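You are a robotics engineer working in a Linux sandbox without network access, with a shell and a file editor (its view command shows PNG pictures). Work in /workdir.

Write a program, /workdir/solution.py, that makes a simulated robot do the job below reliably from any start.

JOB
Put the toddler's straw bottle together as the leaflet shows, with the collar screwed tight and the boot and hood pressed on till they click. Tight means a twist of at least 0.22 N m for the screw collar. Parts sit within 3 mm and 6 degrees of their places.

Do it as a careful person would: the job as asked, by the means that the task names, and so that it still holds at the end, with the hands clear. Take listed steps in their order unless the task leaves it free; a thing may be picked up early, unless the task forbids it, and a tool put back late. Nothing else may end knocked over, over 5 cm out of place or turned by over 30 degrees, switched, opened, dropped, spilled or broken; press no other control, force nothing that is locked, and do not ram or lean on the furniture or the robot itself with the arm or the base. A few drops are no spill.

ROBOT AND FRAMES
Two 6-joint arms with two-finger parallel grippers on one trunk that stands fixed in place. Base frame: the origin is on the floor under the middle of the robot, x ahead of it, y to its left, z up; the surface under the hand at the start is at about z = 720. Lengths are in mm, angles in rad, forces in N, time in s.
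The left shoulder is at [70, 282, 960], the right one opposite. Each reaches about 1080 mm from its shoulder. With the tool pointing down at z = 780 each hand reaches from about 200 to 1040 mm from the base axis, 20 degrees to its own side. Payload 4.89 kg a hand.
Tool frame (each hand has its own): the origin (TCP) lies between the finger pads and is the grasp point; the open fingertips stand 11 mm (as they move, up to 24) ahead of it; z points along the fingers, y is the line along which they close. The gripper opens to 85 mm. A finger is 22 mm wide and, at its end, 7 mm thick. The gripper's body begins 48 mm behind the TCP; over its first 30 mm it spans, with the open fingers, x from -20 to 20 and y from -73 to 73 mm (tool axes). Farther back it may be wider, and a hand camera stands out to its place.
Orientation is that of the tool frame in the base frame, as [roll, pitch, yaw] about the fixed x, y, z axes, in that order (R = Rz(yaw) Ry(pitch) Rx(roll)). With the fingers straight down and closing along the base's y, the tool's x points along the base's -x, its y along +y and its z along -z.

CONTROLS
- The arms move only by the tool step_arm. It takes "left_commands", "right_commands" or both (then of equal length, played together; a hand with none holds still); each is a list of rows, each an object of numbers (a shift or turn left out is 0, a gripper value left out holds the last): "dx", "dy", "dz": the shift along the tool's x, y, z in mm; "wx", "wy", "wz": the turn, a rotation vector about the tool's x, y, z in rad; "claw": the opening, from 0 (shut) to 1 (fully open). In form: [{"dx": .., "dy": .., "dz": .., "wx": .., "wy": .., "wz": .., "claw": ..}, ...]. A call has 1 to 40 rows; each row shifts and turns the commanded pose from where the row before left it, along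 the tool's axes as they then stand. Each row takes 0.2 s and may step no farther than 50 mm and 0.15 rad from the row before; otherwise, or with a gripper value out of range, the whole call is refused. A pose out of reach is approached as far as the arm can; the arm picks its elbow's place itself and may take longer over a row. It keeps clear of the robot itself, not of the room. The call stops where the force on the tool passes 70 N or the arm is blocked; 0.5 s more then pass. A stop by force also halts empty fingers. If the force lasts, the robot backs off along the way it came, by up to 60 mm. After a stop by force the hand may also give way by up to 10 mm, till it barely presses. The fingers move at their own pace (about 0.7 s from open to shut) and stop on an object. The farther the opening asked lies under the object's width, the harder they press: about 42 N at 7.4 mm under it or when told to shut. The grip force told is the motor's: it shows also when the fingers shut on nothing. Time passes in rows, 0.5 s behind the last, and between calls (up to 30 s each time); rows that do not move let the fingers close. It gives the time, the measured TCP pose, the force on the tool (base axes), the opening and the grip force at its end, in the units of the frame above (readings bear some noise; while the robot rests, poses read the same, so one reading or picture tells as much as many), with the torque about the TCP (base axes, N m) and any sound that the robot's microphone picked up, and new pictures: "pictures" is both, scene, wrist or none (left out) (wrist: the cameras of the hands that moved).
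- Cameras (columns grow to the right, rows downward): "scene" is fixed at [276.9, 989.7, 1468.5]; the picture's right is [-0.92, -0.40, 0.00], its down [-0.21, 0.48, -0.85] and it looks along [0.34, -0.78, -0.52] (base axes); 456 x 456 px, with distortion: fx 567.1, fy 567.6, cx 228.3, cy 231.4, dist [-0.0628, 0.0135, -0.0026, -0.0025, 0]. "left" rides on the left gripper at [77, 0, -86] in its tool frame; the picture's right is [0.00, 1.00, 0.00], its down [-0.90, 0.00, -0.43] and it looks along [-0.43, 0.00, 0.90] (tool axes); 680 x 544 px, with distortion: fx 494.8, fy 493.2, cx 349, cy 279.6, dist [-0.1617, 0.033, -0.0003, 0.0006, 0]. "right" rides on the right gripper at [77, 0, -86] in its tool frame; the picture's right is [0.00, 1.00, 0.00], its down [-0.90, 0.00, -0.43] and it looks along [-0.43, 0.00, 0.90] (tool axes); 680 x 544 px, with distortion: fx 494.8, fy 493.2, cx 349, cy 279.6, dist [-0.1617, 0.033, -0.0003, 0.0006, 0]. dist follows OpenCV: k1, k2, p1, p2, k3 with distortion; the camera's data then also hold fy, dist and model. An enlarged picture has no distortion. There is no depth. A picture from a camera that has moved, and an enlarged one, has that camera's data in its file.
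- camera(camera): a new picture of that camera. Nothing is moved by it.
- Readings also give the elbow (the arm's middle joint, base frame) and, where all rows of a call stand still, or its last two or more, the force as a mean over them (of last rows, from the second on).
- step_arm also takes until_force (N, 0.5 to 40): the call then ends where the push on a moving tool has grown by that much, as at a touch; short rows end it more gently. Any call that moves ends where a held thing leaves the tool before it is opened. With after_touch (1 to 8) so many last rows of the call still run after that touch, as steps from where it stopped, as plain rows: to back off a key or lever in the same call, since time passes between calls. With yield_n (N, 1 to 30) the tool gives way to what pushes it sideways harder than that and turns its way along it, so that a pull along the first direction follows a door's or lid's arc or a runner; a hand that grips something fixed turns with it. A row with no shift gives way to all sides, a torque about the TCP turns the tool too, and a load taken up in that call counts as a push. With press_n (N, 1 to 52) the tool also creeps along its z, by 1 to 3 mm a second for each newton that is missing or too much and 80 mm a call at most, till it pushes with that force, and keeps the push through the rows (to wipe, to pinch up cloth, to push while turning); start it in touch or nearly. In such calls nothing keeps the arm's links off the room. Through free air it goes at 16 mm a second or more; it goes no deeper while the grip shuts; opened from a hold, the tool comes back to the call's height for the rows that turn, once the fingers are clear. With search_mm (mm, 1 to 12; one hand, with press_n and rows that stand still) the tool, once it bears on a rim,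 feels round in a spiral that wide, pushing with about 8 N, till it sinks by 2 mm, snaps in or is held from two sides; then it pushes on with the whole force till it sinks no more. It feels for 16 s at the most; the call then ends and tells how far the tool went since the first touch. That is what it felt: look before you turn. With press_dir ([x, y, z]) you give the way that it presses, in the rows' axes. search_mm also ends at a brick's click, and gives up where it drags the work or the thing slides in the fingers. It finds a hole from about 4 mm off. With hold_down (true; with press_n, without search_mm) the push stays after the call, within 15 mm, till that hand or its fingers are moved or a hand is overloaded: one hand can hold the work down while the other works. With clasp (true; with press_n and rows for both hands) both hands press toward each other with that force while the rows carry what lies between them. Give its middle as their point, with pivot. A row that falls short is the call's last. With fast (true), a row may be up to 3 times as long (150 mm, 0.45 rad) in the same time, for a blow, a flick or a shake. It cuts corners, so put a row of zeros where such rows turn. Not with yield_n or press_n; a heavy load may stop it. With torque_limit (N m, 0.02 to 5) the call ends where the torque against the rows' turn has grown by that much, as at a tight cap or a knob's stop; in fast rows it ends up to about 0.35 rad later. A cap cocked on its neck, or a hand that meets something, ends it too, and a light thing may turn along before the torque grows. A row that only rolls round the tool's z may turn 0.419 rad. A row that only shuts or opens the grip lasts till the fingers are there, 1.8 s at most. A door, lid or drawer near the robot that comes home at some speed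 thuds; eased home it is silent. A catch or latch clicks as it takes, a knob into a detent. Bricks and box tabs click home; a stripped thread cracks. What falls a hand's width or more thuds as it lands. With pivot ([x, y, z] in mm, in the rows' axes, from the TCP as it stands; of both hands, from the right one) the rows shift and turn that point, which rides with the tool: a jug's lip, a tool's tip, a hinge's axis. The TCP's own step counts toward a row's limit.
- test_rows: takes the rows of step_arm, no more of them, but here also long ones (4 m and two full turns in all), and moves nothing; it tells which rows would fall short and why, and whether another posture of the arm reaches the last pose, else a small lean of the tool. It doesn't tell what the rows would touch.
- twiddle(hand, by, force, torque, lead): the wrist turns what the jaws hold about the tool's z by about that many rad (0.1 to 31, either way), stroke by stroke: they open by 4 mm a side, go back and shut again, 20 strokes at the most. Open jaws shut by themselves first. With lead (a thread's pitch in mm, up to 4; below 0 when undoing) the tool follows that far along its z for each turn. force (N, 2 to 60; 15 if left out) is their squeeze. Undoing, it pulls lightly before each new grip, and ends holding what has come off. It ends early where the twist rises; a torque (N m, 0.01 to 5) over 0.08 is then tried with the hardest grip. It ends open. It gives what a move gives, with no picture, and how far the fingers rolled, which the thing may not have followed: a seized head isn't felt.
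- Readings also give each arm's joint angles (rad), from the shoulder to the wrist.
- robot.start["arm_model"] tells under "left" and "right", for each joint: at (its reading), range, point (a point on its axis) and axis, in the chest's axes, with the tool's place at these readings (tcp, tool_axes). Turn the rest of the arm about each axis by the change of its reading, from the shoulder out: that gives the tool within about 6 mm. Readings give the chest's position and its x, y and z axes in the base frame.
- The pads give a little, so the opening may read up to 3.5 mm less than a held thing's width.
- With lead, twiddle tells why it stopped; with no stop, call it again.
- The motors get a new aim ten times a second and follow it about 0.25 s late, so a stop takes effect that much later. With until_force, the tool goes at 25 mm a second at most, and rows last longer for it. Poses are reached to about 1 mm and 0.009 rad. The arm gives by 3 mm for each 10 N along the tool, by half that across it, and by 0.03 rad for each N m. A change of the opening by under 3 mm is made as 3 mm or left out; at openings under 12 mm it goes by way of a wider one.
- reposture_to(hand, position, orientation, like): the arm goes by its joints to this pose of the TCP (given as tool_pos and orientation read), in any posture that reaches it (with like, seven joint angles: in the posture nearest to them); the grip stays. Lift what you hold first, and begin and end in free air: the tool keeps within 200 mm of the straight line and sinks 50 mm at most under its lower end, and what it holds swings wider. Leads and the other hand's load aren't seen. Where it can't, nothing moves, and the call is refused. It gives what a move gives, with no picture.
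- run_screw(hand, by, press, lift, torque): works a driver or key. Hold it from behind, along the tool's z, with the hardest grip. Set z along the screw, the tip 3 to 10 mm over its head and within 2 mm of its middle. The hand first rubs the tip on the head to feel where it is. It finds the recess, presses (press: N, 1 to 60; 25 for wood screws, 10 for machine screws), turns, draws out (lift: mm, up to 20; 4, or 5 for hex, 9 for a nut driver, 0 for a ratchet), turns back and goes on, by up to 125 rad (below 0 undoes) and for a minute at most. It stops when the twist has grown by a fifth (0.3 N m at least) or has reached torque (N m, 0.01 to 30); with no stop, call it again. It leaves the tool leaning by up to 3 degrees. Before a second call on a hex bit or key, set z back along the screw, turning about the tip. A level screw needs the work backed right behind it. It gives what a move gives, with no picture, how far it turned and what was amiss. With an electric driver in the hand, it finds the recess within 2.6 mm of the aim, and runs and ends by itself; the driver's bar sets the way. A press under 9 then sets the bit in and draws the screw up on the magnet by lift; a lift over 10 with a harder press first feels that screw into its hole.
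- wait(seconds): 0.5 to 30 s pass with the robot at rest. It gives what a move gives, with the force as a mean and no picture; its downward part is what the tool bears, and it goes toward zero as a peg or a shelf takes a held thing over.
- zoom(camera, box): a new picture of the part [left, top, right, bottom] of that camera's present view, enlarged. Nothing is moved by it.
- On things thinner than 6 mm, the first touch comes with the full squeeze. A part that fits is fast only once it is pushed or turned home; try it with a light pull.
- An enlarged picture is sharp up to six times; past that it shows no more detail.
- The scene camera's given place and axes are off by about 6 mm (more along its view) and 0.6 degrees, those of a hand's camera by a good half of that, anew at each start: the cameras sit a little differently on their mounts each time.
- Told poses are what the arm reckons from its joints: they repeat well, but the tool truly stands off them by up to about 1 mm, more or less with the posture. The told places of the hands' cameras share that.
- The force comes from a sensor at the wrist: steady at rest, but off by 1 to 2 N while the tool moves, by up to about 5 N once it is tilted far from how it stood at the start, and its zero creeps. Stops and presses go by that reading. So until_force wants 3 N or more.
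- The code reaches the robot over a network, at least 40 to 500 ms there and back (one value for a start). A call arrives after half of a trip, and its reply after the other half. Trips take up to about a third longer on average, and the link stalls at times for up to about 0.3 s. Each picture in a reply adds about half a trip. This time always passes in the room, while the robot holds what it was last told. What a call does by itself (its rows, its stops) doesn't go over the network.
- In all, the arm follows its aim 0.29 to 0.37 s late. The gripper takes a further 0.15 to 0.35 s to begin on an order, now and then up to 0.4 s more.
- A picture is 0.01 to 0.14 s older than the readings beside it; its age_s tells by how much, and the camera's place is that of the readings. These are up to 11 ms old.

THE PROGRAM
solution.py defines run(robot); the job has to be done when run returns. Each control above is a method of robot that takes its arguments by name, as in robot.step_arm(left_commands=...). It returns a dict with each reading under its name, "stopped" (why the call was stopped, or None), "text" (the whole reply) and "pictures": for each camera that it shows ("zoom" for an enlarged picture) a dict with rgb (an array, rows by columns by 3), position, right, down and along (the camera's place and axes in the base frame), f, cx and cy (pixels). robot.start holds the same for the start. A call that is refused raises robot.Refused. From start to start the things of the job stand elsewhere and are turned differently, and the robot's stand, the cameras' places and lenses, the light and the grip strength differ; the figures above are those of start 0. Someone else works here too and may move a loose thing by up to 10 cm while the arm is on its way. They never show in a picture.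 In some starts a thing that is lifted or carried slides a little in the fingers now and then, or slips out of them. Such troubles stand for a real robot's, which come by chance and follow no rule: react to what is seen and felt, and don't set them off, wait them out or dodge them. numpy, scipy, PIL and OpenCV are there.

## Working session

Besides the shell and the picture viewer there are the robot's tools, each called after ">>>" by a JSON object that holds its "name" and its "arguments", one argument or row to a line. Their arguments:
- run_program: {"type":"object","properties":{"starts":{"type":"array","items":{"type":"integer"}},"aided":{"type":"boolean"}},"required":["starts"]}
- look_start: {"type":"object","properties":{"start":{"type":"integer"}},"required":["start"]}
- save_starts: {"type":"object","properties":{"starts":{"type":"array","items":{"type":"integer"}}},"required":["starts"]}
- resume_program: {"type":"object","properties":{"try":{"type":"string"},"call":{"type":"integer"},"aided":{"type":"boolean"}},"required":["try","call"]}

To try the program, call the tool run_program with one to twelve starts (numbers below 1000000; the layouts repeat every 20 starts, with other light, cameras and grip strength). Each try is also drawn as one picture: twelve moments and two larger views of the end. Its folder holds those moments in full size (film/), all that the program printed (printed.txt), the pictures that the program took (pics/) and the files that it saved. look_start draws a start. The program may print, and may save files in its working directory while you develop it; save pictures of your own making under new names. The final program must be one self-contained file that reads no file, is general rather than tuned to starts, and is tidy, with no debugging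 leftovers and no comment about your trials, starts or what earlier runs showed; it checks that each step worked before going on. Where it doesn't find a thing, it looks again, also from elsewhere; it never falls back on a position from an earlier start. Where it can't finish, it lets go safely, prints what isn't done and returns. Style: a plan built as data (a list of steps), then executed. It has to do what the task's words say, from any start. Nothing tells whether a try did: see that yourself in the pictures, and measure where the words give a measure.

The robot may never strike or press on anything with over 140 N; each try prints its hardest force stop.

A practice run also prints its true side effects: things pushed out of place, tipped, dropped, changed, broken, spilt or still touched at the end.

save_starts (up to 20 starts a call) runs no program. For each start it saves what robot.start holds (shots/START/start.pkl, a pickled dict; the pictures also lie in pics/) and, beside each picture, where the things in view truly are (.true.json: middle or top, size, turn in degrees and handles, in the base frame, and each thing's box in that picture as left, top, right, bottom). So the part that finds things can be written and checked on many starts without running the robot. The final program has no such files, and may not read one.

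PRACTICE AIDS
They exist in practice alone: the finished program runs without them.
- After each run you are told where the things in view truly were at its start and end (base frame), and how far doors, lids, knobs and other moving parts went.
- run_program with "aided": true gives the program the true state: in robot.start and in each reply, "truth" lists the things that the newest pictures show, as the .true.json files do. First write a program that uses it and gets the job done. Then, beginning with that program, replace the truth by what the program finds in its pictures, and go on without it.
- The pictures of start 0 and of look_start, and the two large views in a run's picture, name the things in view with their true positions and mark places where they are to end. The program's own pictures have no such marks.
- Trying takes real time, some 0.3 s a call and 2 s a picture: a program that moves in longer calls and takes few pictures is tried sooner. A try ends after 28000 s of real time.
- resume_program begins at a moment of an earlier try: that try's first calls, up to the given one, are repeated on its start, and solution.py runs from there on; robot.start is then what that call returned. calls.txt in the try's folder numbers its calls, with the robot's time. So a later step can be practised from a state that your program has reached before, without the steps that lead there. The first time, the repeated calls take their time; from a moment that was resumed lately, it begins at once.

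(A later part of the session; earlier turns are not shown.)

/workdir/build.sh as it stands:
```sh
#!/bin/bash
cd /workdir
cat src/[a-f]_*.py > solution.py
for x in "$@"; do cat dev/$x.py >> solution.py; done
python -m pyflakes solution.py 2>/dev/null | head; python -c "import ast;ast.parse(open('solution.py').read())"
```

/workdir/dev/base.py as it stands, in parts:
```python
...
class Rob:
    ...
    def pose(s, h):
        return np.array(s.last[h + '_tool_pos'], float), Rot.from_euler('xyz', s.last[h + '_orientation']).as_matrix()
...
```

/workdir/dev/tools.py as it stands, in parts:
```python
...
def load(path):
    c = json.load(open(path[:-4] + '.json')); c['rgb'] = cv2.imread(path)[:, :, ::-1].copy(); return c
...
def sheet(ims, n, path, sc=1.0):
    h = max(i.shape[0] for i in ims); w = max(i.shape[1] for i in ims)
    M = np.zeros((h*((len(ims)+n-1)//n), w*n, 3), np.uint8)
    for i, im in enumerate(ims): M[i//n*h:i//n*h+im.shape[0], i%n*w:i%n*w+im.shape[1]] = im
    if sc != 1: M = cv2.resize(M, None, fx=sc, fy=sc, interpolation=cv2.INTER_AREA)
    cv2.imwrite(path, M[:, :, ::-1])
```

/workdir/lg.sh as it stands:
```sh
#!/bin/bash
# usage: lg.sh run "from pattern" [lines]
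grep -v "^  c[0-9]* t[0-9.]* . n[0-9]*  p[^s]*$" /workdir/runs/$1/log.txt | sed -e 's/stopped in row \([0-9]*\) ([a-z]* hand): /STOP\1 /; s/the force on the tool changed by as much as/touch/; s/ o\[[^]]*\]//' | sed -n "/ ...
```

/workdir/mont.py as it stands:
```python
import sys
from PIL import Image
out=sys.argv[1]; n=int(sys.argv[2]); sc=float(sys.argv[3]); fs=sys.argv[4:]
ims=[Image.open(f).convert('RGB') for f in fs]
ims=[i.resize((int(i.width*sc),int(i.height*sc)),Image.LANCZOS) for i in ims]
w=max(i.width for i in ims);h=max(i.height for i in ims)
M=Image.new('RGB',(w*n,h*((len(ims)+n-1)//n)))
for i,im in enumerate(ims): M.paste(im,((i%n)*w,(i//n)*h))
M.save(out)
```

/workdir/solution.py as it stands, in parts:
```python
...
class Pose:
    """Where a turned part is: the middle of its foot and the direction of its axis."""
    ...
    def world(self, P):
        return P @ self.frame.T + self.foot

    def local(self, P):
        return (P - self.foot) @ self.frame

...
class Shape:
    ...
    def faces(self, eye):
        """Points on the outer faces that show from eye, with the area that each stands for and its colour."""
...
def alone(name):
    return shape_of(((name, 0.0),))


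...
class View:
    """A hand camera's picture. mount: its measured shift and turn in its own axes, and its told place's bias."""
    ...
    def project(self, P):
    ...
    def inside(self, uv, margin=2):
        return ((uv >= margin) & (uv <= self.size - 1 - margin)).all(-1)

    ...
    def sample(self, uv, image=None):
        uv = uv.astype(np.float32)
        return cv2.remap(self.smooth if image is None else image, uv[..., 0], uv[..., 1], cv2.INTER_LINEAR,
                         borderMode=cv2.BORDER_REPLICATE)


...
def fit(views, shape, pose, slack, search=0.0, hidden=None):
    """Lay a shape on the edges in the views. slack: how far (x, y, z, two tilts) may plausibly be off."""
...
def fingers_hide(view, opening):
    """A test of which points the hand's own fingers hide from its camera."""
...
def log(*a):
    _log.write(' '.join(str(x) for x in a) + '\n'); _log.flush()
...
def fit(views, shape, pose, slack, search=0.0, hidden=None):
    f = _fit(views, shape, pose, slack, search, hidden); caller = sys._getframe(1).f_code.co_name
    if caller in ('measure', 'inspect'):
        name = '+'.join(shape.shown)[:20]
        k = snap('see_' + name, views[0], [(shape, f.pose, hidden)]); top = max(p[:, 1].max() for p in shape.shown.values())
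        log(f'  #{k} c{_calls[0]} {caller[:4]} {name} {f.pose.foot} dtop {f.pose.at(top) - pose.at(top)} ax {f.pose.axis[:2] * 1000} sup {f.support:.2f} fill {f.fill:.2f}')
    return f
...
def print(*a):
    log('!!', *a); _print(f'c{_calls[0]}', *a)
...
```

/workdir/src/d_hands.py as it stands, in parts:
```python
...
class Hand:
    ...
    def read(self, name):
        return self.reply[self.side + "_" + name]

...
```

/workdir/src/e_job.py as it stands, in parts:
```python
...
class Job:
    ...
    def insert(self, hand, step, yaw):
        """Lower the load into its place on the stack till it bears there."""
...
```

View /tmp/m.png

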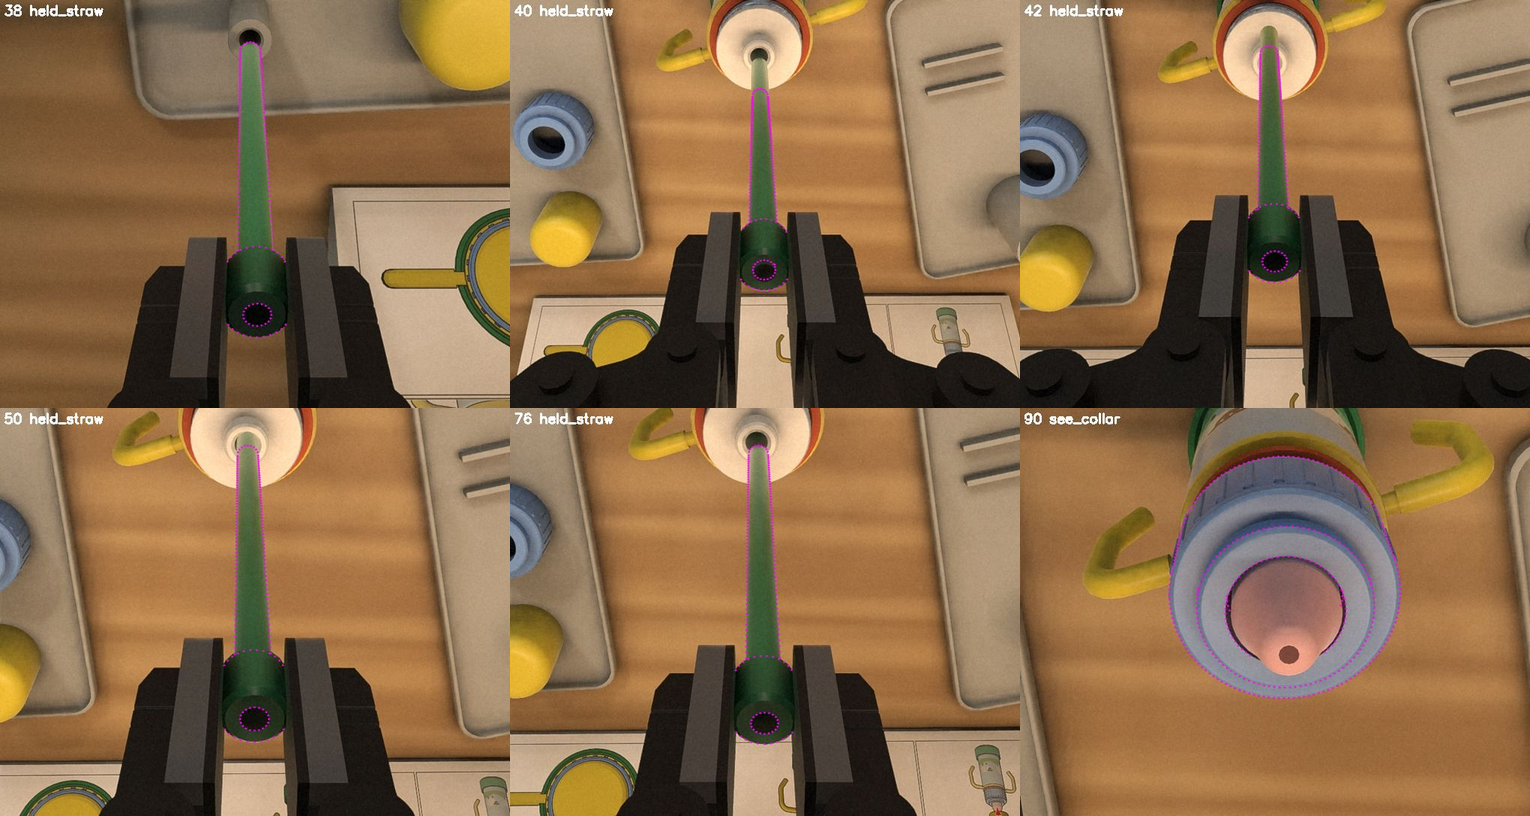

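>>> {"name": "save_starts", "arguments": {
  "starts": [20,21,22,23,24,25,26,27,28,29,30,31,32,33,34,35,36,37,38,39]
}}

```text
shots/20: start.pkl, pics/000_scene.true.json, pics/000_right.true.json, pics/000_left.true.json
shots/21: start.pkl, pics/000_scene.true.json, pics/000_right.true.json, pics/000_left.true.json
shots/22: start.pkl, pics/000_scene.true.json, pics/000_right.true.json, pics/000_left.true.json
shots/23: start.pkl, pics/000_scene.true.json, pics/000_right.true.json, pics/000_left.true.json
shots/24: start.pkl, pics/000_scene.true.json, pics/000_right.true.json, pics/000_left.true.json
shots/25: start.pkl, pics/000_scene.true.json, pics/000_right.true.json, pics/000_left.true.json
shots/26: start.pkl, pics/000_scene.true.json, pics/000_right.true.json, pics/000_left.true.json
shots/27: start.pkl, pics/000_scene.true.json, pics/000_right.true.json, pics/000_left.true.json
shots/28: start.pkl, pics/000_scene.true.json, pics/000_right.true.json, pics/000_left.true.json
shots/29: start.pkl, pics/000_scene.true.json, pics/000_right.true.json, pics/000_left.true.json
shots/30: start.pkl, pics/000_scene.true.json, pics/000_right.true.json, pics/000_left.true.json
shots/31: start.pkl, pics/000_scene.true.json, pics/000_right.true.json, pics/000_left.true.json
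shots/32: start.pkl, pics/000_scene.true.json, pics/000_right.true.json, pics/000_left.true.json
shots/33: start.pkl, pics/000_scene.true.json, pics/000_right.true.json, pics/000_left.true.json
shots/34: start.pkl, pics/000_scene.true.json, pics/000_right.true.json, pics/000_left.true.json
shots/35: start.pkl, pics/000_scene.true.json, pics/000_right.true.json, pics/000_left.true.json
shots/36: start.pkl, pics/000_scene.true.json, pics/000_right.true.json, pics/000_left.true.json
shots/37: start.pkl, pics/000_scene.true.json, pics/000_right.true.json, pics/000_left.true.json
shots/38: start.pkl, pics/000_scene.true.json, pics/000_right.true.json, pics/000_left.true.json
shots/39: start.pkl, pics/000_scene.true.json, pics/000_right.true.json, pics/000_left.true.json
```

```bash
cd /workdir && cat dev/tools.py; ls dev; ls shots/12/pics; ls runs/024_start12/pics | head -20; cat shots/12/pics/000_right.true.json | head -50
```

```text
import json, cv2, numpy as np
def load(path):
    c = json.load(open(path[:-4] + '.json')); c['rgb'] = cv2.imread(path)[:, :, ::-1].copy(); return c
def draw(view, uv, col=(255,0,255), im=None):
    im = view.rgb.copy() if im is None else im
    for u in uv: cv2.circle(im, (int(round(u[0]*16)), int(round(u[1]*16))), 12, col, -1, cv2.LINE_AA, 4)
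    return im
def sheet(ims, n, path, sc=1.0):
    h = max(i.shape[0] for i in ims); w = max(i.shape[1] for i in ims)
    M = np.zeros((h*((len(ims)+n-1)//n), w*n, 3), np.uint8)
    for i, im in enumerate(ims): M[i//n*h:i//n*h+im.shape[0], i%n*w:i%n*w+im.shape[1]] = im
    if sc != 1: M = cv2.resize(M, None, fx=sc, fy=sc, interpolation=cv2.INTER_AREA)
    cv2.imwrite(path, M[:, :, ::-1])
base.py
bundle.pkl
dbg.py
debug.py
e1.py
e2.py
e3.py
e4.py
m0.py
meas.py
p1.py
p2.py
r10.py
r11.py
r12.py
r13.py
r14.py
r15.py
r4.py
r5.py
r6.py
r7.py
r8.py
r9.py
resume.py
t1.py
t2.py
t3.py
t4.py
t5.py
t6.py
t7.py
t8.py
t9.py
tools.py
u1.py
u2.py
vis.py
x1.py
000_left.json
000_left.png
000_left.true.json
000_right.json
000_right.png
000_right.true.json
000_scene.json
000_scene.png
000_scene.true.json
000_left.json
000_left.png
000_right.json
000_right.png
000_scene.json
000_scene.png
001_left.json
001_left.png
002_right.json
002_right.png
005_right.json
005_right.png
007_zoom.json
007_zoom.png
009_zoom.json
009_zoom.png
013_zoom.json
013_zoom.png
018_zoom.json
018_zoom.png
{"time_s": 0.0, "things": [{"name": "bottle boot", "centre": [597.0, 79.0, 733.0], "size": [62.0, 62.0, 26.0], "yaw": 151.0, "tilt": 0, "foot_top_z": [720.0, 746.0]}, {"name": "handle ring", "centre": [766.0, 291.0, 760.0], "size": [121.0, 55.0, 64.0], "yaw": -77.0, "tilt": 0, "foot_top_z": [728.0, 792.0]}, {"name": "neck ring", "centre": [652.0, 228.0, 734.0], "size": [51.0, 51.0, 4.0], "yaw": 13.0, "tilt": 0, "foot_top_z": [732.0, 736.0]}, {"name": "straw disc", "centre": [616.0, -75.0, 736.0], "size": [41.0, 41.0, 25.0], "yaw": 3.0, "tilt": 0, "foot_top_z": [724.0, 749.0], "box": [561, 47, 615, 104]}, {"name": "valve straw", "centre": [781.0, -156.0, 795.0], "size": [12.0, 12.0, 142.0], "yaw": 3.0, "tilt": 0, "foot_top_z":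 [724.0, 866.0], "box": [470, 274, 519, 352]}, {"name": "drinking spout", "centre": [621.0, -164.0, 745.0], "size": [41.0, 41.0, 42.0], "yaw": 3.0, "tilt": 0, "foot_top_z": [724.0, 766.0], "box": [447, 49, 500, 102]}, {"name": "toddler bottle", "centre": [631.0, 321.0, 789.0], "size": [54.0, 54.0, 130.0], "yaw": -77.0, "tilt": 0, "foot_top_z": [724.0, 854.0]}, {"name": "screw collar", "centre": [696.0, -70.0, 740.0], "size": [52.0, 52.0, 32.0], "yaw": 3.0, "tilt": 0, "foot_top_z": [724.0, 756.0], "box": [541, 140, 614, 209]}, {"name": "spout hood", "centre": [778.0, -71.0, 745.0], "size": [47.0, 47.0, 43.0], "yaw": 3.0, "tilt": 0, "foot_top_z": [724.0, 767.0], "box": [531, 234, 596, 298]}, {"name": "straw bottle tray", "centre": [700.0, 286.0, 756.0], "size": [190.0, 250.0, 72.0], "yaw": -77.0, "tilt": 0, "foot_top_z": [720.0, 792.0]}, {"name": "lid parts tray", "centre": [698.0, -115.0, 742.0], "size": [190.0, 250.0, 44.0], "yaw": -87.0, "tilt": 0, "foot_top_z": [720.0, 764.0], "box": [408, 5, 658, 308]}, {"name": "straw bottle leaflet", "centre": [960.0, 92.0, 853.0], "size": [420.0, 193.0, 265.0], "yaw": -90.0, "tilt": 0, "foot_top_z": [720.0, 985.0], "box": [466, 332, 718, 581]}]}
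```

```bash
cd /workdir && cat > /tmp/a.py <<'E'
import sys; sys.path.insert(0,'dev')
from tools import *
ims=[]
for s in range(40):
    im=load(f'shots/{s}/pics/000_right.png')['rgb']; cv2.putText(im,str(s),(10,40),0,1.4,(255,255,255),3); ims.append(im)
sheet(ims,8,'/tmp/m.png',0.33)
E
python /tmp/a.py
```

```text
(no output)
```

View /tmp/m.png

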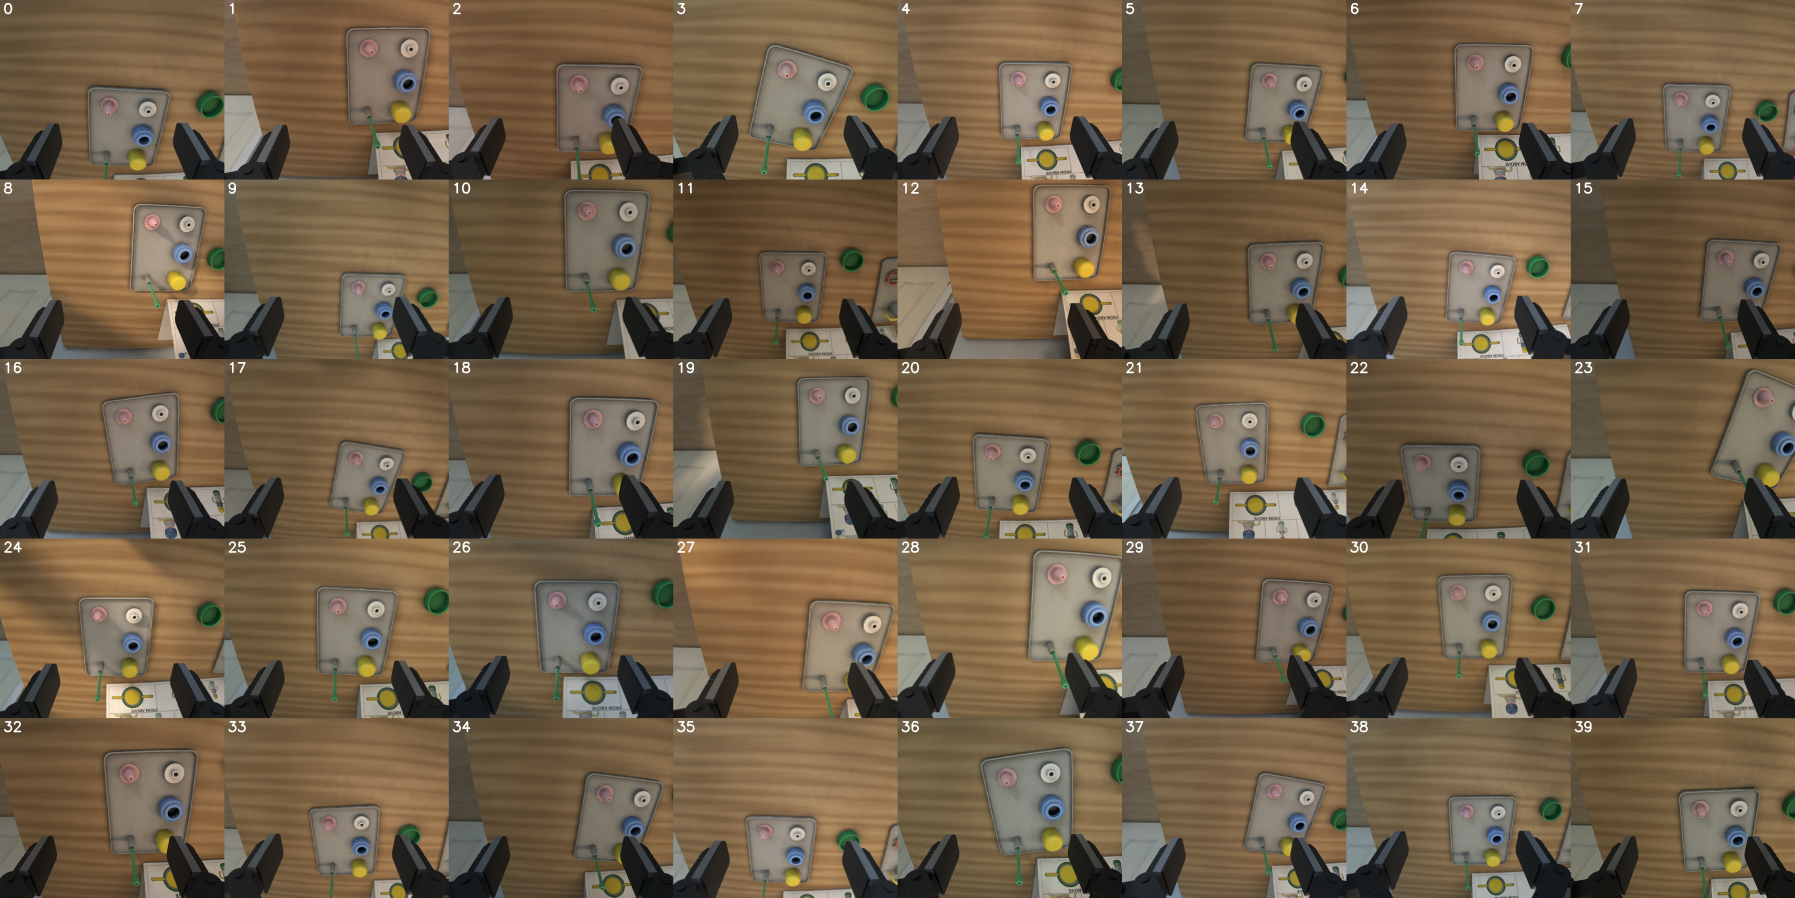

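```bash
cd /workdir && ./build.sh && cat > /tmp/a.py <<'E'
import sys; sys.path.insert(0,'dev'); sys.path.insert(0,'.')
from tools import *
from solution import *
np.set_printoptions(suppress=True, linewidth=220, precision=2)
N={'bottle boot':'boot','straw disc':'disc','drinking spout':'spout','screw collar':'collar','spout hood':'hood','valve straw':'straw'}
def uv_(rgb):
    r,g,b=np.moveaxis(np.log(rgb+3.0),-1,0); return np.stack([r-b,r+b-2*g],-1)
rows=[]
for s in range(40):
    p=f'shots/{s}/pics/000_right.png'; v=View(load(p)); T=json.load(open(p[:-4]+'.true.json'))['things']
    hid=fingers_hide(v,85.3)
    # pads: outer x face (x=+11), y in 42.5..49, z -15..10
    P=np.array([[11,sg*y,z] for sg in(-1,1) for y in (44,45,46,47) for z in np.arange(-15,5,2)])
    W=v.tool+P@v.tool_axes.T
    c=v.sample(v.project(W)[None])[0]; pad=np.median(uv_(c),0); padl=np.median(c,0)
    out={'pad':pad,'all':np.median(uv_(v.smooth).reshape(-1,2),0)}
    for t in T:
        if t['name'] in N and N[t['name']] in('disc','spout','collar'):
            n=N[t['name']]; pose=Pose([*t['centre'][:2],t['foot_top_z'][0]])
            f=fit([v],alone(n),pose,[30,30,.2,.003,.003],12,hid)
            if f.support<.6: continue
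            Q,area,_=alone(n).faces(f.pose.local(v.eye)); w=f.pose.world(Q); k=v.inside(v.project(w))&~hid(w,v.eye)&(area>np.median(area))
            if k.sum()>10: out[n]=np.median(uv_(v.sample(v.project(w[k])[None])[0]),0)
    rows.append(out); print(s,padl,*[f'{k}{x}' for k,x in out.items()])
for n in ('disc','spout','collar'):
    A=np.array([[r[n],r['pad'],r['all']] for r in rows if n in r]); print(n,A[:,0].mean(0),A[:,0].std(0),(A[:,0]-A[:,1]).mean(0),(A[:,0]-A[:,1]).std(0),(A[:,0]-A[:,2]).std(0))
E
python /tmp/a.py
```

```text
0 [67.84 71.74 73.6 ] pad[-0.11 -0.02] all[ 0.55 -0.13] disc[ 0.12 -0.03] spout[0.22 0.28] collar[-0.49  0.04]
1 [83.1  79.22 55.35] pad[ 0.13 -0.  ] all[ 0.62 -0.08] disc[0.23 0.02] spout[0.36 0.31] collar[-0.3   0.11]
2 [31.43 26.48 22.64] pad[0.26 0.  ] all[ 0.66 -0.08] disc[0.2  0.01] spout[0.35 0.3 ]
3 [70.51 75.52 77.86] pad[-0.09 -0.05] all[ 0.53 -0.16] spout[0.21 0.22] collar[-0.45  0.01]
4 [31.77 30.98 31.24] pad[-0.02  0.01] all[ 0.57 -0.1 ] disc[ 0.16 -0.  ] spout[0.25 0.28] collar[-0.39  0.08]
5 [50.98 53.91 54.7 ] pad[-0.04 -0.03] all[ 0.57 -0.14] disc[ 0.15 -0.03] spout[0.26 0.26] collar[-0.43  0.04]
6 [69.15 73.94 76.32] pad[-0.1  -0.01] all[ 0.59 -0.11] disc[ 0.17 -0.01] spout[0.25 0.29] collar[-0.35  0.07]
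7 [73.46 77.64 78.07] pad[-0.09 -0.02] all[ 0.53 -0.12] disc[ 0.08 -0.01] spout[0.21 0.28] collar[-0.5   0.07]
8 [30.48 28.59 27.79] pad[0.05 0.02] all[ 0.59 -0.11] disc[ 0.17 -0.01] spout[0.39 0.26] collar[-0.33  0.06]
9 [71.09 77.86 83.02] pad[-0.15 -0.04] all[ 0.5  -0.15] disc[ 0.08 -0.05] spout[0.18 0.24] collar[-0.51  0.02]
10 [45.4  47.21 46.11] pad[ 0.03 -0.05] all[ 0.56 -0.16] disc[ 0.16 -0.05] spout[0.31 0.23] collar[-0.33  0.03]
11 [57.46 59.46 58.79] pad[-0.03 -0.05] all[ 0.68 -0.15] disc[ 0.23 -0.04] spout[0.37 0.26] collar[-0.34  0.05]
12 [72.9  63.09 53.75] pad[ 0.26 -0.01] all[ 0.55 -0.09] disc[ 0.34 -0.04] spout[0.47 0.25] collar[-0.13  0.05]
13 [69.89 70.86 54.66] pad[ 0.08 -0.07] all[ 0.62 -0.15] disc[ 0.18 -0.04] spout[0.32 0.24] collar[-0.38  0.03]
14 [ 81.64  90.1  101.03] pad[-0.18  0.02] all[ 0.51 -0.1 ] disc[0.1  0.01] spout[0.2  0.28] collar[-0.45  0.08]
15 [53.27 55.69 57.23] pad[-0.09 -0.03] all[ 0.6  -0.14] disc[ 0.18 -0.04] spout[0.28 0.27] collar[-0.4   0.04]
16 [66.37 69.47 72.39] pad[-0.1  -0.01] all[ 0.55 -0.11] disc[ 0.17 -0.01] spout[0.27 0.27] collar[-0.36  0.07]
17 [57.04 58.9  59.87] pad[-0.05 -0.01] all[ 0.56 -0.13] disc[ 0.12 -0.03] spout[0.25 0.27] collar[-0.46  0.05]
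18 [29.82 27.03 24.49] pad[ 0.15 -0.04] all[ 0.52 -0.11] disc[ 0.13 -0.02] spout[0.19 0.28] collar[-0.42  0.06]
19 [62.58 66.05 64.29] pad[-0.02 -0.08] all[ 0.47 -0.15] disc[ 0.12 -0.07] spout[0.27 0.2 ] collar[-0.36  0.02]
20 [66.7  71.66 71.8 ] pad[-0.05 -0.04] all[ 0.6  -0.16] disc[ 0.16 -0.05] spout[0.29 0.25] collar[-0.42  0.02]
21 [34.6  36.55 38.44] pad[-0.11 -0.03] all[ 0.56 -0.13] disc[ 0.16 -0.03] spout[0.3  0.25] collar[-0.35  0.05]
22 [53.97 53.1  51.92] pad[ 0.01 -0.01] all[ 0.56 -0.13] disc[ 0.09 -0.03] spout[0.26 0.27] collar[-0.51  0.03]
23 [26.68 27.73 27.63] pad[-0.05 -0.06] all[ 0.55 -0.16] disc[ 0.11 -0.07] spout[0.29 0.23] collar[-0.37  0.  ]
24 [71.22 78.42 74.15] pad[-0.11 -0.01] all[ 0.62 -0.14] disc[ 0.19 -0.04] spout[0.31 0.27] collar[-0.42  0.05]
25 [76.72 77.99 75.96] pad[ 0.02 -0.04] all[ 0.57 -0.16] disc[ 0.13 -0.04] spout[0.26 0.24] collar[-0.42  0.02]
26 [58.61 66.8  75.67] pad[-0.26 -0.  ] all[ 0.42 -0.12] disc[-0.03 -0.03] spout[0.12 0.26] collar[-0.56  0.05]
27 [80.39 76.16 56.6 ] pad[ 0.21 -0.03] all[ 0.71 -0.13] disc[ 0.25 -0.03] spout[0.37 0.25] collar[-0.32  0.04]
28 [39.17 37.6  33.46] pad[ 0.13 -0.06] all[ 0.56 -0.16] disc[ 0.14 -0.06] spout[0.29 0.21] collar[-0.34  0.02]
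29 [76.52 76.95 73.32] pad[-0.02  0.  ] all[ 0.6 -0.1]
30 [69.54 69.94 68.93] pad[-0.02 -0.04] all[ 0.59 -0.17] disc[ 0.14 -0.06] spout[0.3  0.22]
31 [41.34 43.23 42.34] pad[-0.05 -0.01] all[ 0.54 -0.12] disc[ 0.13 -0.02] spout[0.25 0.27] collar[-0.42  0.06]
32 [43.22 40.58 38.1 ] pad[ 0.13 -0.01] all[ 0.64 -0.12] disc[ 0.21 -0.02] spout[0.33 0.28] collar[-0.34  0.07]
33 [53.45 54.06 53.69] pad[-0.01 -0.01] all[ 0.59 -0.13] disc[ 0.16 -0.02] spout[0.3  0.28] collar[-0.42  0.05]
34 [49.08 53.44 57.18] pad[-0.16 -0.03] all[ 0.53 -0.14] disc[ 0.14 -0.04] spout[0.2  0.26] collar[-0.44  0.04]
35 [75.82 82.27 79.7 ] pad[-0.1  -0.01] all[ 0.53 -0.12] disc[ 0.1  -0.01] spout[0.23 0.28] collar[-0.49  0.06]
36 [55.45 57.1  53.73] pad[ 0.03 -0.08] all[ 0.48 -0.17] disc[ 0.03 -0.06] spout[0.21 0.22] collar[-0.51 -0.01]
37 [71.67 78.69 85.61] pad[-0.18 -0.01] all[ 0.51 -0.11] disc[ 0.1  -0.01] spout[0.18 0.27] collar[-0.47  0.06]
38 [28.85 30.17 32.46] pad[-0.2  -0.03] all[ 0.44 -0.13] disc[ 0.03 -0.04] spout[0.12 0.26] collar[-0.55  0.03]
39 [25.13 23.9  20.76] pad[ 0.16 -0.09] all[ 0.58 -0.17] disc[ 0.1  -0.06] spout[0.27 0.22] collar[-0.48 -0.  ]
disc [ 0.14 -0.03] [0.06 0.02] [ 0.16 -0.  ] [0.1  0.01] [0.04 0.01]
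spout [0.27 0.26] [0.07 0.03] [0.29 0.29] [0.09 0.02] [0.05 0.01]
collar [-0.41  0.04] [0.08 0.02] [-0.38  0.07] [0.09 0.02] [0.07 0.01]
```

```bash
cd /workdir && cat > /tmp/a.py <<'E'
import re,glob,collections,numpy as np
np.set_printoptions(suppress=True, linewidth=220, precision=2)
D=collections.defaultdict(list)
for f in glob.glob('runs/02[2-4]*/log.txt'):
    step=''
    for l in open(f):
        if l.startswith('=='): step=l[3:22].split('(')[0]
        m=re.match(r'\s+#\d+ c\d+ (\w+) (\S+) .*sup (\S+) fill (\S+)',l)
        if m: D[(m[2],m[1],step if m[1]=='meas' else '')].append((float(m[3]),float(m[4])))
for k in sorted(D):
    A=np.array(D[k]); s=np.sort(A[:,0]); print(k,len(A),'sup',s[:4],np.median(s),'fill',np.sort(A[:,1])[:3],np.median(A[:,1]))
E
python /tmp/a.py; for r in runs/02[2-4]*; do echo $r $(grep -c . $r/log.txt) $(tail -1 $r/log.txt); done
```

```text
('boot', 'meas', 'gauge the left came') 9 sup [0.99 1.   1.   1.  ] 1.0 fill [0.99 1.   1.  ] 1.0
('boot', 'meas', 'gauge the right cam') 9 sup [0.98 0.99 1.   1.  ] 1.0 fill [0.88 0.99 1.  ] 1.0
('boot', 'meas', 'press the bottle in') 18 sup [0.93 0.96 0.96 0.97] 0.985 fill [0.89 0.9  0.92] 0.96
('boot+bottle', 'meas', 'hold the bottle ') 7 sup [0.61 0.65 0.74 0.77] 0.77 fill [0.78 0.79 0.82] 0.83
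('bottle', 'held', '') 18 sup [0.82 0.83 0.86 0.87] 0.89 fill [0.75 0.83 0.85] 0.89
('bottle', 'insp', '') 9 sup [0.91 0.92 0.93 0.93] 0.94 fill [0.56 0.72 0.81] 0.82
('bottle', 'meas', "find the body's par") 9 sup [0.91 0.92 0.93 0.95] 0.96 fill [0.69 0.85 0.86] 0.9
('bottle', 'meas', 'press the bottle in') 9 sup [0.91 0.92 0.93 0.93] 0.93 fill [0.76 0.8  0.85] 0.9
('bottle', 'meas', 'put the disc in ') 18 sup [0.82 0.84 0.86 0.87] 0.89 fill [0.14 0.25 0.57] 0.745
('bottle', 'meas', 'put the handles on ') 18 sup [0.81 0.81 0.81 0.83] 0.89 fill [0.41 0.45 0.48] 0.59
('bottle', 'meas', 'put the neck ring o') 18 sup [0.88 0.89 0.91 0.91] 0.935 fill [0.12 0.14 0.18] 0.445
('bottle', 'meas', 'set the bottle righ') 11 sup [0.92 0.94 0.94 0.94] 0.94 fill [0.52 0.69 0.76] 0.78
('collar', 'held', '') 16 sup [0.78 0.86 0.86 0.88] 0.9 fill [0.96 0.98 0.99] 1.0
('collar', 'insp', '') 11 sup [0.53 0.58 0.75 0.91] 0.92 fill [0.15 0.22 0.22] 0.98
('collar', 'meas', "find the lid's part") 8 sup [0.97 0.97 0.97 0.98] 0.98 fill [0.48 1.   1.  ] 1.0
('collar', 'meas', 'hold the bottle ') 7 sup [0.91 0.91 0.94 0.94] 0.94 fill [0.93 0.96 0.97] 0.98
('collar', 'meas', 'put the collar on ') 34 sup [0.29 0.39 0.47 0.49] 0.61 fill [0.   0.   0.22] 0.65
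('collar', 'meas', 'put the hood on ') 14 sup [0.86 0.9  0.91 0.91] 0.92 fill [0.94 0.97 0.97] 0.99
('collar', 'meas', 'screw the collar ti') 35 sup [0.9  0.91 0.91 0.92] 0.94 fill [0.82 0.83 0.84] 0.92
('disc', 'held', '') 18 sup [0.85 0.86 0.86 0.9 ] 0.93 fill [0.91 0.94 0.97] 1.0
('disc', 'insp', '') 9 sup [0.92 0.96 0.96 0.97] 0.97 fill [1. 1. 1.] 1.0
('disc', 'meas', "find the lid's part") 9 sup [0.94 0.96 0.97 0.99] 0.99 fill [1. 1. 1.] 1.0
('disc', 'meas', 'put the disc in ') 12 sup [0.14 0.95 0.96 0.97] 0.975 fill [1. 1. 1.] 1.0
('disc', 'meas', 'put the spout on ') 16 sup [0.93 0.93 0.94 0.94] 0.95 fill [0.92 0.96 0.96] 0.97
('disc', 'meas', 'put the straw in ') 35 sup [0.93 0.94 0.94 0.94] 0.97 fill [0.91 0.92 0.93] 0.99
('handles', 'held', '') 18 sup [0.95 0.96 0.97 0.97] 0.98 fill [0.94 0.95 0.95] 0.99
('handles', 'insp', '') 9 sup [0.93 0.94 0.94 0.94] 0.95 fill [0.93 0.94 0.94] 0.94
('handles', 'meas', "find the body's par") 9 sup [0.95 0.96 0.97 0.97] 0.98 fill [0.95 0.96 0.98] 0.99
('handles', 'meas', 'put the handles on ') 9 sup [0.97 0.97 0.97 0.97] 0.98 fill [0.97 0.98 0.98] 0.99
('hood', 'held', '') 14 sup [0.96 0.97 0.98 0.98] 0.99 fill [0.72 0.73 0.73] 0.92
('hood', 'insp', '') 7 sup [1. 1. 1. 1.] 1.0 fill [0.88 0.9  0.92] 0.92
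('hood', 'meas', "find the lid's part") 9 sup [0.99 0.99 0.99 1.  ] 1.0 fill [0.83 0.83 0.85] 0.87
('hood', 'meas', 'press the hood till') 7 sup [1. 1. 1. 1.] 1.0 fill [0.88 0.9  0.91] 0.92
('hood', 'meas', 'put the hood on ') 7 sup [0.99 0.99 1.   1.  ] 1.0 fill [0.82 0.82 0.85] 0.86
('ring', 'held', '') 18 sup [0.99 1.   1.   1.  ] 1.0 fill [0.89 0.93 0.93] 0.985
('ring', 'insp', '') 28 sup [0.53 0.56 0.59 0.62] 0.765 fill [0.13 0.15 0.16] 0.77
('ring', 'meas', "find the body's par") 9 sup [0.91 0.92 0.94 0.95] 0.99 fill [0.98 0.99 1.  ] 1.0
('ring', 'meas', 'put the neck ring o') 9 sup [0.98 0.98 0.99 0.99] 0.99 fill [0.99 0.99 0.99] 0.99
('spout', 'held', '') 16 sup [0.96 0.96 0.97 0.97] 0.98 fill [0.46 0.49 0.54] 0.975
('spout', 'insp', '') 8 sup [0.91 0.94 0.96 0.97] 0.975 fill [0.94 0.97 0.97] 0.995
('spout', 'meas', "find the lid's part") 9 sup [0.89 0.9  0.9  0.91] 0.93 fill [1. 1. 1.] 1.0
('spout', 'meas', 'put the collar on ') 16 sup [0.85 0.9  0.91 0.94] 0.96 fill [0.9  0.9  0.92] 0.96
('spout', 'meas', 'put the spout on ') 8 sup [0.86 0.9  0.9  0.9 ] 0.905 fill [1. 1. 1.] 1.0
('straw', 'held', '') 34 sup [0.86 0.89 0.91 0.91] 0.98 fill [0.44 0.44 0.45] 0.515
('straw', 'insp', '') 8 sup [0.98 0.98 0.98 1.  ] 1.0 fill [0.76 0.77 0.78] 0.81
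('straw', 'meas', "find the lid's part") 9 sup [0.86 0.92 0.93 0.94] 0.95 fill [0.6  0.78 0.83] 0.85
('straw', 'meas', 'put the straw in ') 9 sup [0.94 0.95 0.96 0.98] 0.98 fill [0.82 0.83 0.83] 0.85
runs/022_start10 339 cpu 12.028084447
runs/022_start5 287 cpu 12.982918853
runs/022_start6 183 cpu 8.692504718
runs/022_start7 34 cpu 0.49933502999999996
runs/022_start8 49 cpu 2.8391010199999998
runs/022_start9 34 cpu 0.47416047000000006
runs/023_start6 398 cpu 15.559941477
runs/023_start7 395 cpu 12.188264953
runs/023_start9 410 cpu 12.954869167
runs/024_start11 376 cpu 12.964364294
runs/024_start12 399 cpu 25.193260907
runs/024_start13 376 cpu 12.88422551
runs/024_start14 379 cpu 13.021213803999999
runs/024_start15 207 cpu 9.78748747
runs/024_start16 378 cpu 12.758832984
```

```bash
cd /workdir && ./lg.sh 024_start15 "== set the bottle" 14;  ./lg.sh 024_start15 "== put the straw" 30; cat runs/024_start12/calls.txt | head -5; ls runs/024_start12 | grep -v dbg
```

```text
== set the bottle right for both hands (call 94)
  #16 c97 meas bottle [743.24  33.04 720.2 ] dtop [1.03 0.63 0.36] ax [4.69 1.97] sup 0.94 fill 0.85
  print bearing 8.615500659316512
== put the handles on (call 100)
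  #18 c104 meas handles [878.56 262.68 786.11] dtop [-0.19 -0.22  0.62] ax [7.88 0.36] sup 0.97 fill 0.97
  handles bearing -85.55997332169993
  c110 t134.8 l n4 {'until_force': 5} p[878.6, 263.3, 804.9] F[0.6, -0.4, 0.3] Mz-0.01 w67.6  
  #20 c114 held handles [878.08 262.38 860.37] ax [0.36 1.41] in tool [ 1.14  0.41 18.56] [-1.98  0.43] sup 0.95 fill 0.99
  #21 c118 meas bottle [743.89  32.86 720.03] dtop [-0.23 -0.34 -0.17] ax [-2.35  0.63] sup 0.81 fill 0.58
  c120 t149.3 l n7 {'until_force': 4} p[743.9, 34.7, 883.9] F[-0.1, -0.3, 0.3] Mz0.0 w54.7  
  #22 c121 held handles [743.35  33.79 865.32] ax [-6.85  0.32] in tool [ 1.08  0.42 18.55] [-3.77  4.42] sup 0.97 fill 0.98
  #23 c122 meas bottle [743.54  33.11 720.12] dtop [-0.12  0.2   0.09] ax [-0.59  0.27] sup 0.93 fill 0.67
  c123 t151.1 l n3 {'until_force': 4} p[743.7, 34.0, 875.3] F[-0.3, -0.5, 0.0] Mz0.0 w54.7  
  c124 t155.1 l n17 {'until_force': 3.5} p[743.8, 34.1, 848.1] F[0.1, -0.3, 1.4] Mz0.01 w54.7 STOP17 touch  
== put the straw in (call 188)
  #40 c191 meas straw [ 870.   -211.91  724.55] dtop [-0.19 -0.11  0.24] ax [ 1.08 -0.12] sup 0.99 fill 0.86
  c194 t250.2 r n5 {'until_force': 5} p[869.2, -212.1, 879.0] F[-0.1, -0.4, -0.8] Mz0.04 w23.9  
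  #41 c198 held straw [ 870.29 -211.54  775.86] ax [ 0.62 -2.25] in tool [ -0.53   0.47 154.55] [-2.6  -2.58] sup 1.00 fill 0.79
!! put the straw in: the right hand does not reach its place
!! put the straw in: the right hand does not reach its place
!! put the straw in: the right hand does not reach its place
!! put the straw in: the right hand does not reach its place
!! put the straw in: the right hand does not reach its place
!! put the straw in: the right hand does not reach its place
!! Stopped: too many attempts failed. Not done: put the straw in; put the spout on; put the collar on; hold the bottle; screw the collar tight; let the bottle go; put the hood on; press the 
cpu 9.78748747
1 0.1 s camera
2 0.5 s camera
3 3.2 s step_arm
4 5.0 s step_arm
5 5.2 s camera
calls.txt
film
film.png
log.txt
pics
printed.txt
solution.py
state_0002.pkl
state_0027.pkl
state_0035.pkl
state_0060.pkl
state_0066.pkl
state_0093.pkl
state_0099.pkl
state_0128.pkl
state_0158.pkl
state_0187.pkl
state_0297.pkl
state_0322.pkl
```

```bash
cd /workdir && cat > /tmp/slides.py <<'E'
import re,glob,sys,numpy as np
np.set_printoptions(suppress=True, linewidth=220, precision=1)
for f in sorted(sum([glob.glob(f'runs/{a}*/log.txt') for a in sys.argv[1:]],[])):
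    last=None; out=[]
    for l in open(f):
        if l.startswith('==') or l.startswith('!!'): last=None
        m=re.match(r'\s+#(\d+) c\d+ held (\S+) .*in tool \[(.*?)\] \[(.*?)\]',l)
        if m:
            v=np.array(m[3].split()+m[4].split(),float)
            if last is not None and (np.abs(v-last)[:3].max()>0.8 or np.abs(v-last)[3:].max()>25): out.append(f'#{m[1]} {m[2]} {v-last}')
            last=v
    if out: print(f.split('/')[1], len(out), '; '.join(out[:4]))
E
python /tmp/slides.py 02
cat > /tmp/a.py <<'E'
import re,glob,json
for f in sorted(glob.glob('runs/02[2-4]*/log.txt')):
    s=int(f.split('start')[1].split('/')[0]); T={t['name']:t for t in json.load(open(f'shots/{s}/pics/000_scene.true.json'))['things']}
    t=open(f).read(); print(s,T['toddler bottle']['yaw'],T['handle ring']['yaw'],'print',[round(float(x),1) for x in re.findall(r'print bearing (-?[\d.]+)',t)],'handles',[round(float(x),1) for x in re.findall(r'handles bearing (\S+)',t)])
E
python /tmp/a.py
```

```text
024_start12 14 #40 straw [-14.    0.4  -1.9 110.8  -3.9]; #42 straw [  5.7  -0.2   0.9 -46.5   2.7]; #44 straw [ 1.   0.1  0.3 -8.9 -0.8]; #46 straw [  0.4  -0.    1.4 -11.8   0.2]
10 -86.0 -86.0 print [-10.4] handles [-87.2, 83.2, 83.1, 83.2, 83.4, 83.2, 83.1]
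5 -94.0 -94.0 print [-22.8] handles [87.4]
6 -86.0 -86.0 print [-13.9] handles [-86.1]
7 -79.0 -79.0 print [] handles []
8 -85.0 -85.0 print [] handles []
9 -85.0 -85.0 print [] handles []
6 -86.0 -86.0 print [4.8] handles [-86.0, -88.0]
7 -79.0 -79.0 print [12.1, -5.9] handles [-81.9, 89.5]
9 -85.0 -85.0 print [7.9, -6.9] handles [-86.4, 85.9]
11 -85.0 -85.0 print [7.6] handles [-85.3, -82.5]
12 -77.0 -77.0 print [14.4] handles [-80.2]
13 -82.0 -82.0 print [10.4] handles [-84.5, -82.0]
14 -89.0 -89.0 print [0.8] handles [-88.2, 87.7]
15 -85.0 -85.0 print [8.6] handles [-85.6]
16 -85.0 -85.0 print [7.7] handles [-85.5, -85.7]
```

```bash
cd /workdir && python mont.py /tmp/m.png 3 0.7 runs/024_start12/dbg_*bearing* runs/024_start14/dbg_*bearing* runs/024_start13/dbg_*bearing* runs/024_start15/dbg_*print*
```

```text
(no output)
```

View /tmp/m.png

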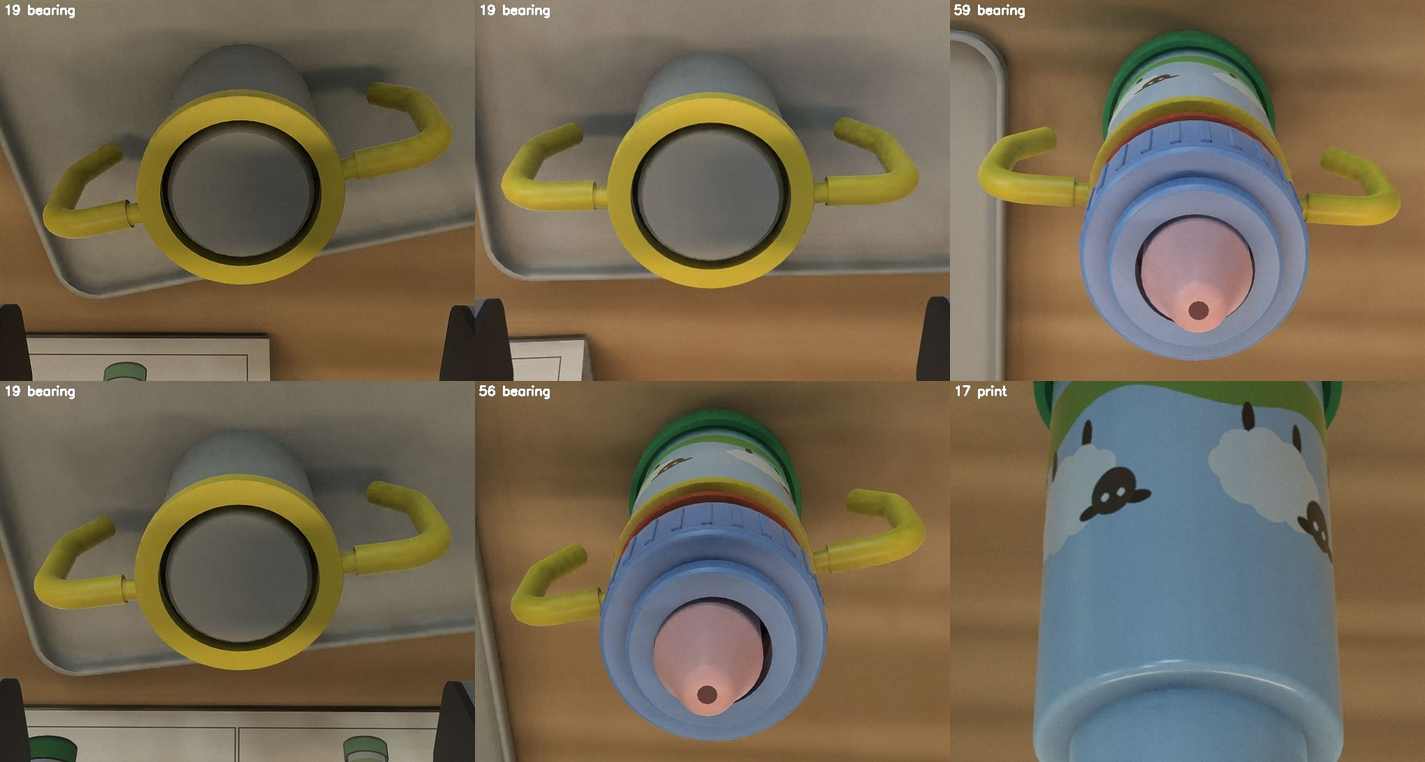

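```bash
cd /workdir && grep -h "insp ring" runs/02[34]*/log.txt | cut -c1-130; python mont.py /tmp/m.png 3 0.7 $(for r in 023_start9 024_start11 024_start12 024_start13 024_start14 024_start16; do k=$(grep "insp ring" runs/$r/log.txt | head -1 | sed 's/ *#\([0-9]*\) .*/\1/'); ls runs/$r/dbg_0${k}_*; done)
```

```text
  #29 c157 insp ring [645.06  70.43 720.57] dtop [0.25 0.26 0.07] ax [-0.17 -3.13] sup 0.91 fill 0.94
  #32 c175 insp ring [692.42  87.54 721.27] dtop [1.1  0.2  0.02] ax [-1.7  -3.12] sup 0.88 fill 0.94
  #33 c175 insp ring [688.27  85.95 718.65] dtop [ 0.67  1.48 -2.68] ax [28.22 20.06] sup 0.85 fill 0.79
  #34 c175 insp ring [692.31  83.42 718.67] dtop [ 0.83  1.6  -2.69] ax [-2.7  39.32] sup 0.72 fill 0.57
  #35 c175 insp ring [691.27  82.12 716.76] dtop [ 0.41 -2.39 -4.51] ax [ 1.98 18.  ] sup 0.67 fill 0.15
  #32 c177 insp ring [685.18  93.37 721.34] dtop [0.77 0.28 0.08] ax [ 5.49 -2.  ] sup 0.77 fill 0.89
  #33 c177 insp ring [682.56  91.36 718.54] dtop [ 0.39  1.47 -2.78] ax [23.17 23.7 ] sup 0.80 fill 0.77
  #34 c177 insp ring [684.27  88.65 718.53] dtop [ 0.77  1.65 -2.87] ax [11.98 44.64] sup 0.70 fill 0.57
  #35 c177 insp ring [684.71  87.86 716.94] dtop [ 0.15 -2.16 -4.34] ax [ 3.64 20.63] sup 0.65 fill 0.18
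  #36 c184 insp ring [685.18  93.31 721.34] dtop [0.37 0.24 0.09] ax [ 2.12 -1.91] sup 0.85 fill 0.92
  #37 c184 insp ring [682.86  90.87 718.55] dtop [-0.01  1.4  -2.76] ax [17.57 27.01] sup 0.83 fill 0.77
  #38 c184 insp ring [686.66  88.68 718.22] dtop [ 0.42  1.51 -3.16] ax [-8.92 43.36] sup 0.74 fill 0.54
  #39 c184 insp ring [686.51  91.33 718.48] dtop [-0.19 -1.43 -2.78] ax [-11.89   0.65] sup 0.59 fill 0.16
  #30 c158 insp ring [645.43 -21.47 720.71] dtop [0.32 0.18 0.29] ax [-3.76 -5.55] sup 0.89 fill 0.90
  #30 c158 insp ring [597.94  80.37 720.27] dtop [0.39 0.5  0.33] ax [-1.63 -5.51] sup 0.97 fill 0.91
  #30 c158 insp ring [704.96 -21.21 721.35] dtop [ 0.81 -0.07  0.44] ax [ 3.15 -0.33] sup 0.92 fill 0.89
  #30 c157 insp ring [657.58 -20.14 721.  ] dtop [-0.34 -0.08  0.53] ax [ 2.4  -2.47] sup 0.84 fill 0.92
  #31 c157 insp ring [662.32 -15.38 717.12] dtop [-0.83  0.75 -3.51] ax [-39.6  -33.88] sup 0.76 fill 0.81
  #32 c157 insp ring [657.44 -24.08 717.81] dtop [-0.39  1.15 -2.75] ax [ 2.87 37.16] sup 0.71 fill 0.56
  #33 c157 insp ring [658.41 -23.12 718.92] dtop [-0.49  2.42 -1.64] ax [-5.09 37.82] sup 0.64 fill 0.46
  #30 c159 insp ring [743.74  32.82 720.22] dtop [0.84 0.26 0.03] ax [7.03 3.4 ] sup 0.81 fill 0.87
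  #31 c159 insp ring [743.59  32.85 714.31] dtop [ 0.84  0.28 -5.88] ax [7.83 3.17] sup 0.73 fill 0.79
  #32 c159 insp ring [741.02  31.72 718.6 ] dtop [ 0.89  2.58 -1.7 ] ax [27.51 29.19] sup 0.53 fill 0.55
  #33 c159 insp ring [744.75  28.97 716.03] dtop [ 0.19 -1.71 -4.18] ax [-6.05 16.65] sup 0.62 fill 0.19
  #30 c158 insp ring [654.38  13.88 720.92] dtop [0.64 0.42 0.21] ax [4.02 4.05] sup 0.81 fill 0.94
  #31 c158 insp ring [652.24  13.81 717.7 ] dtop [ 0.19  1.56 -3.04] ax [17.3  13.57] sup 0.81 fill 0.77
  #32 c158 insp ring [655.3    8.97 718.47] dtop [ 0.39  1.97 -2.42] ax [-5.29 52.97] sup 0.66 fill 0.54
  #33 c158 insp ring [654.31   8.93 716.96] dtop [-0.   -1.87 -3.78] ax [-0.75 22.93] sup 0.56 fill 0.13
```

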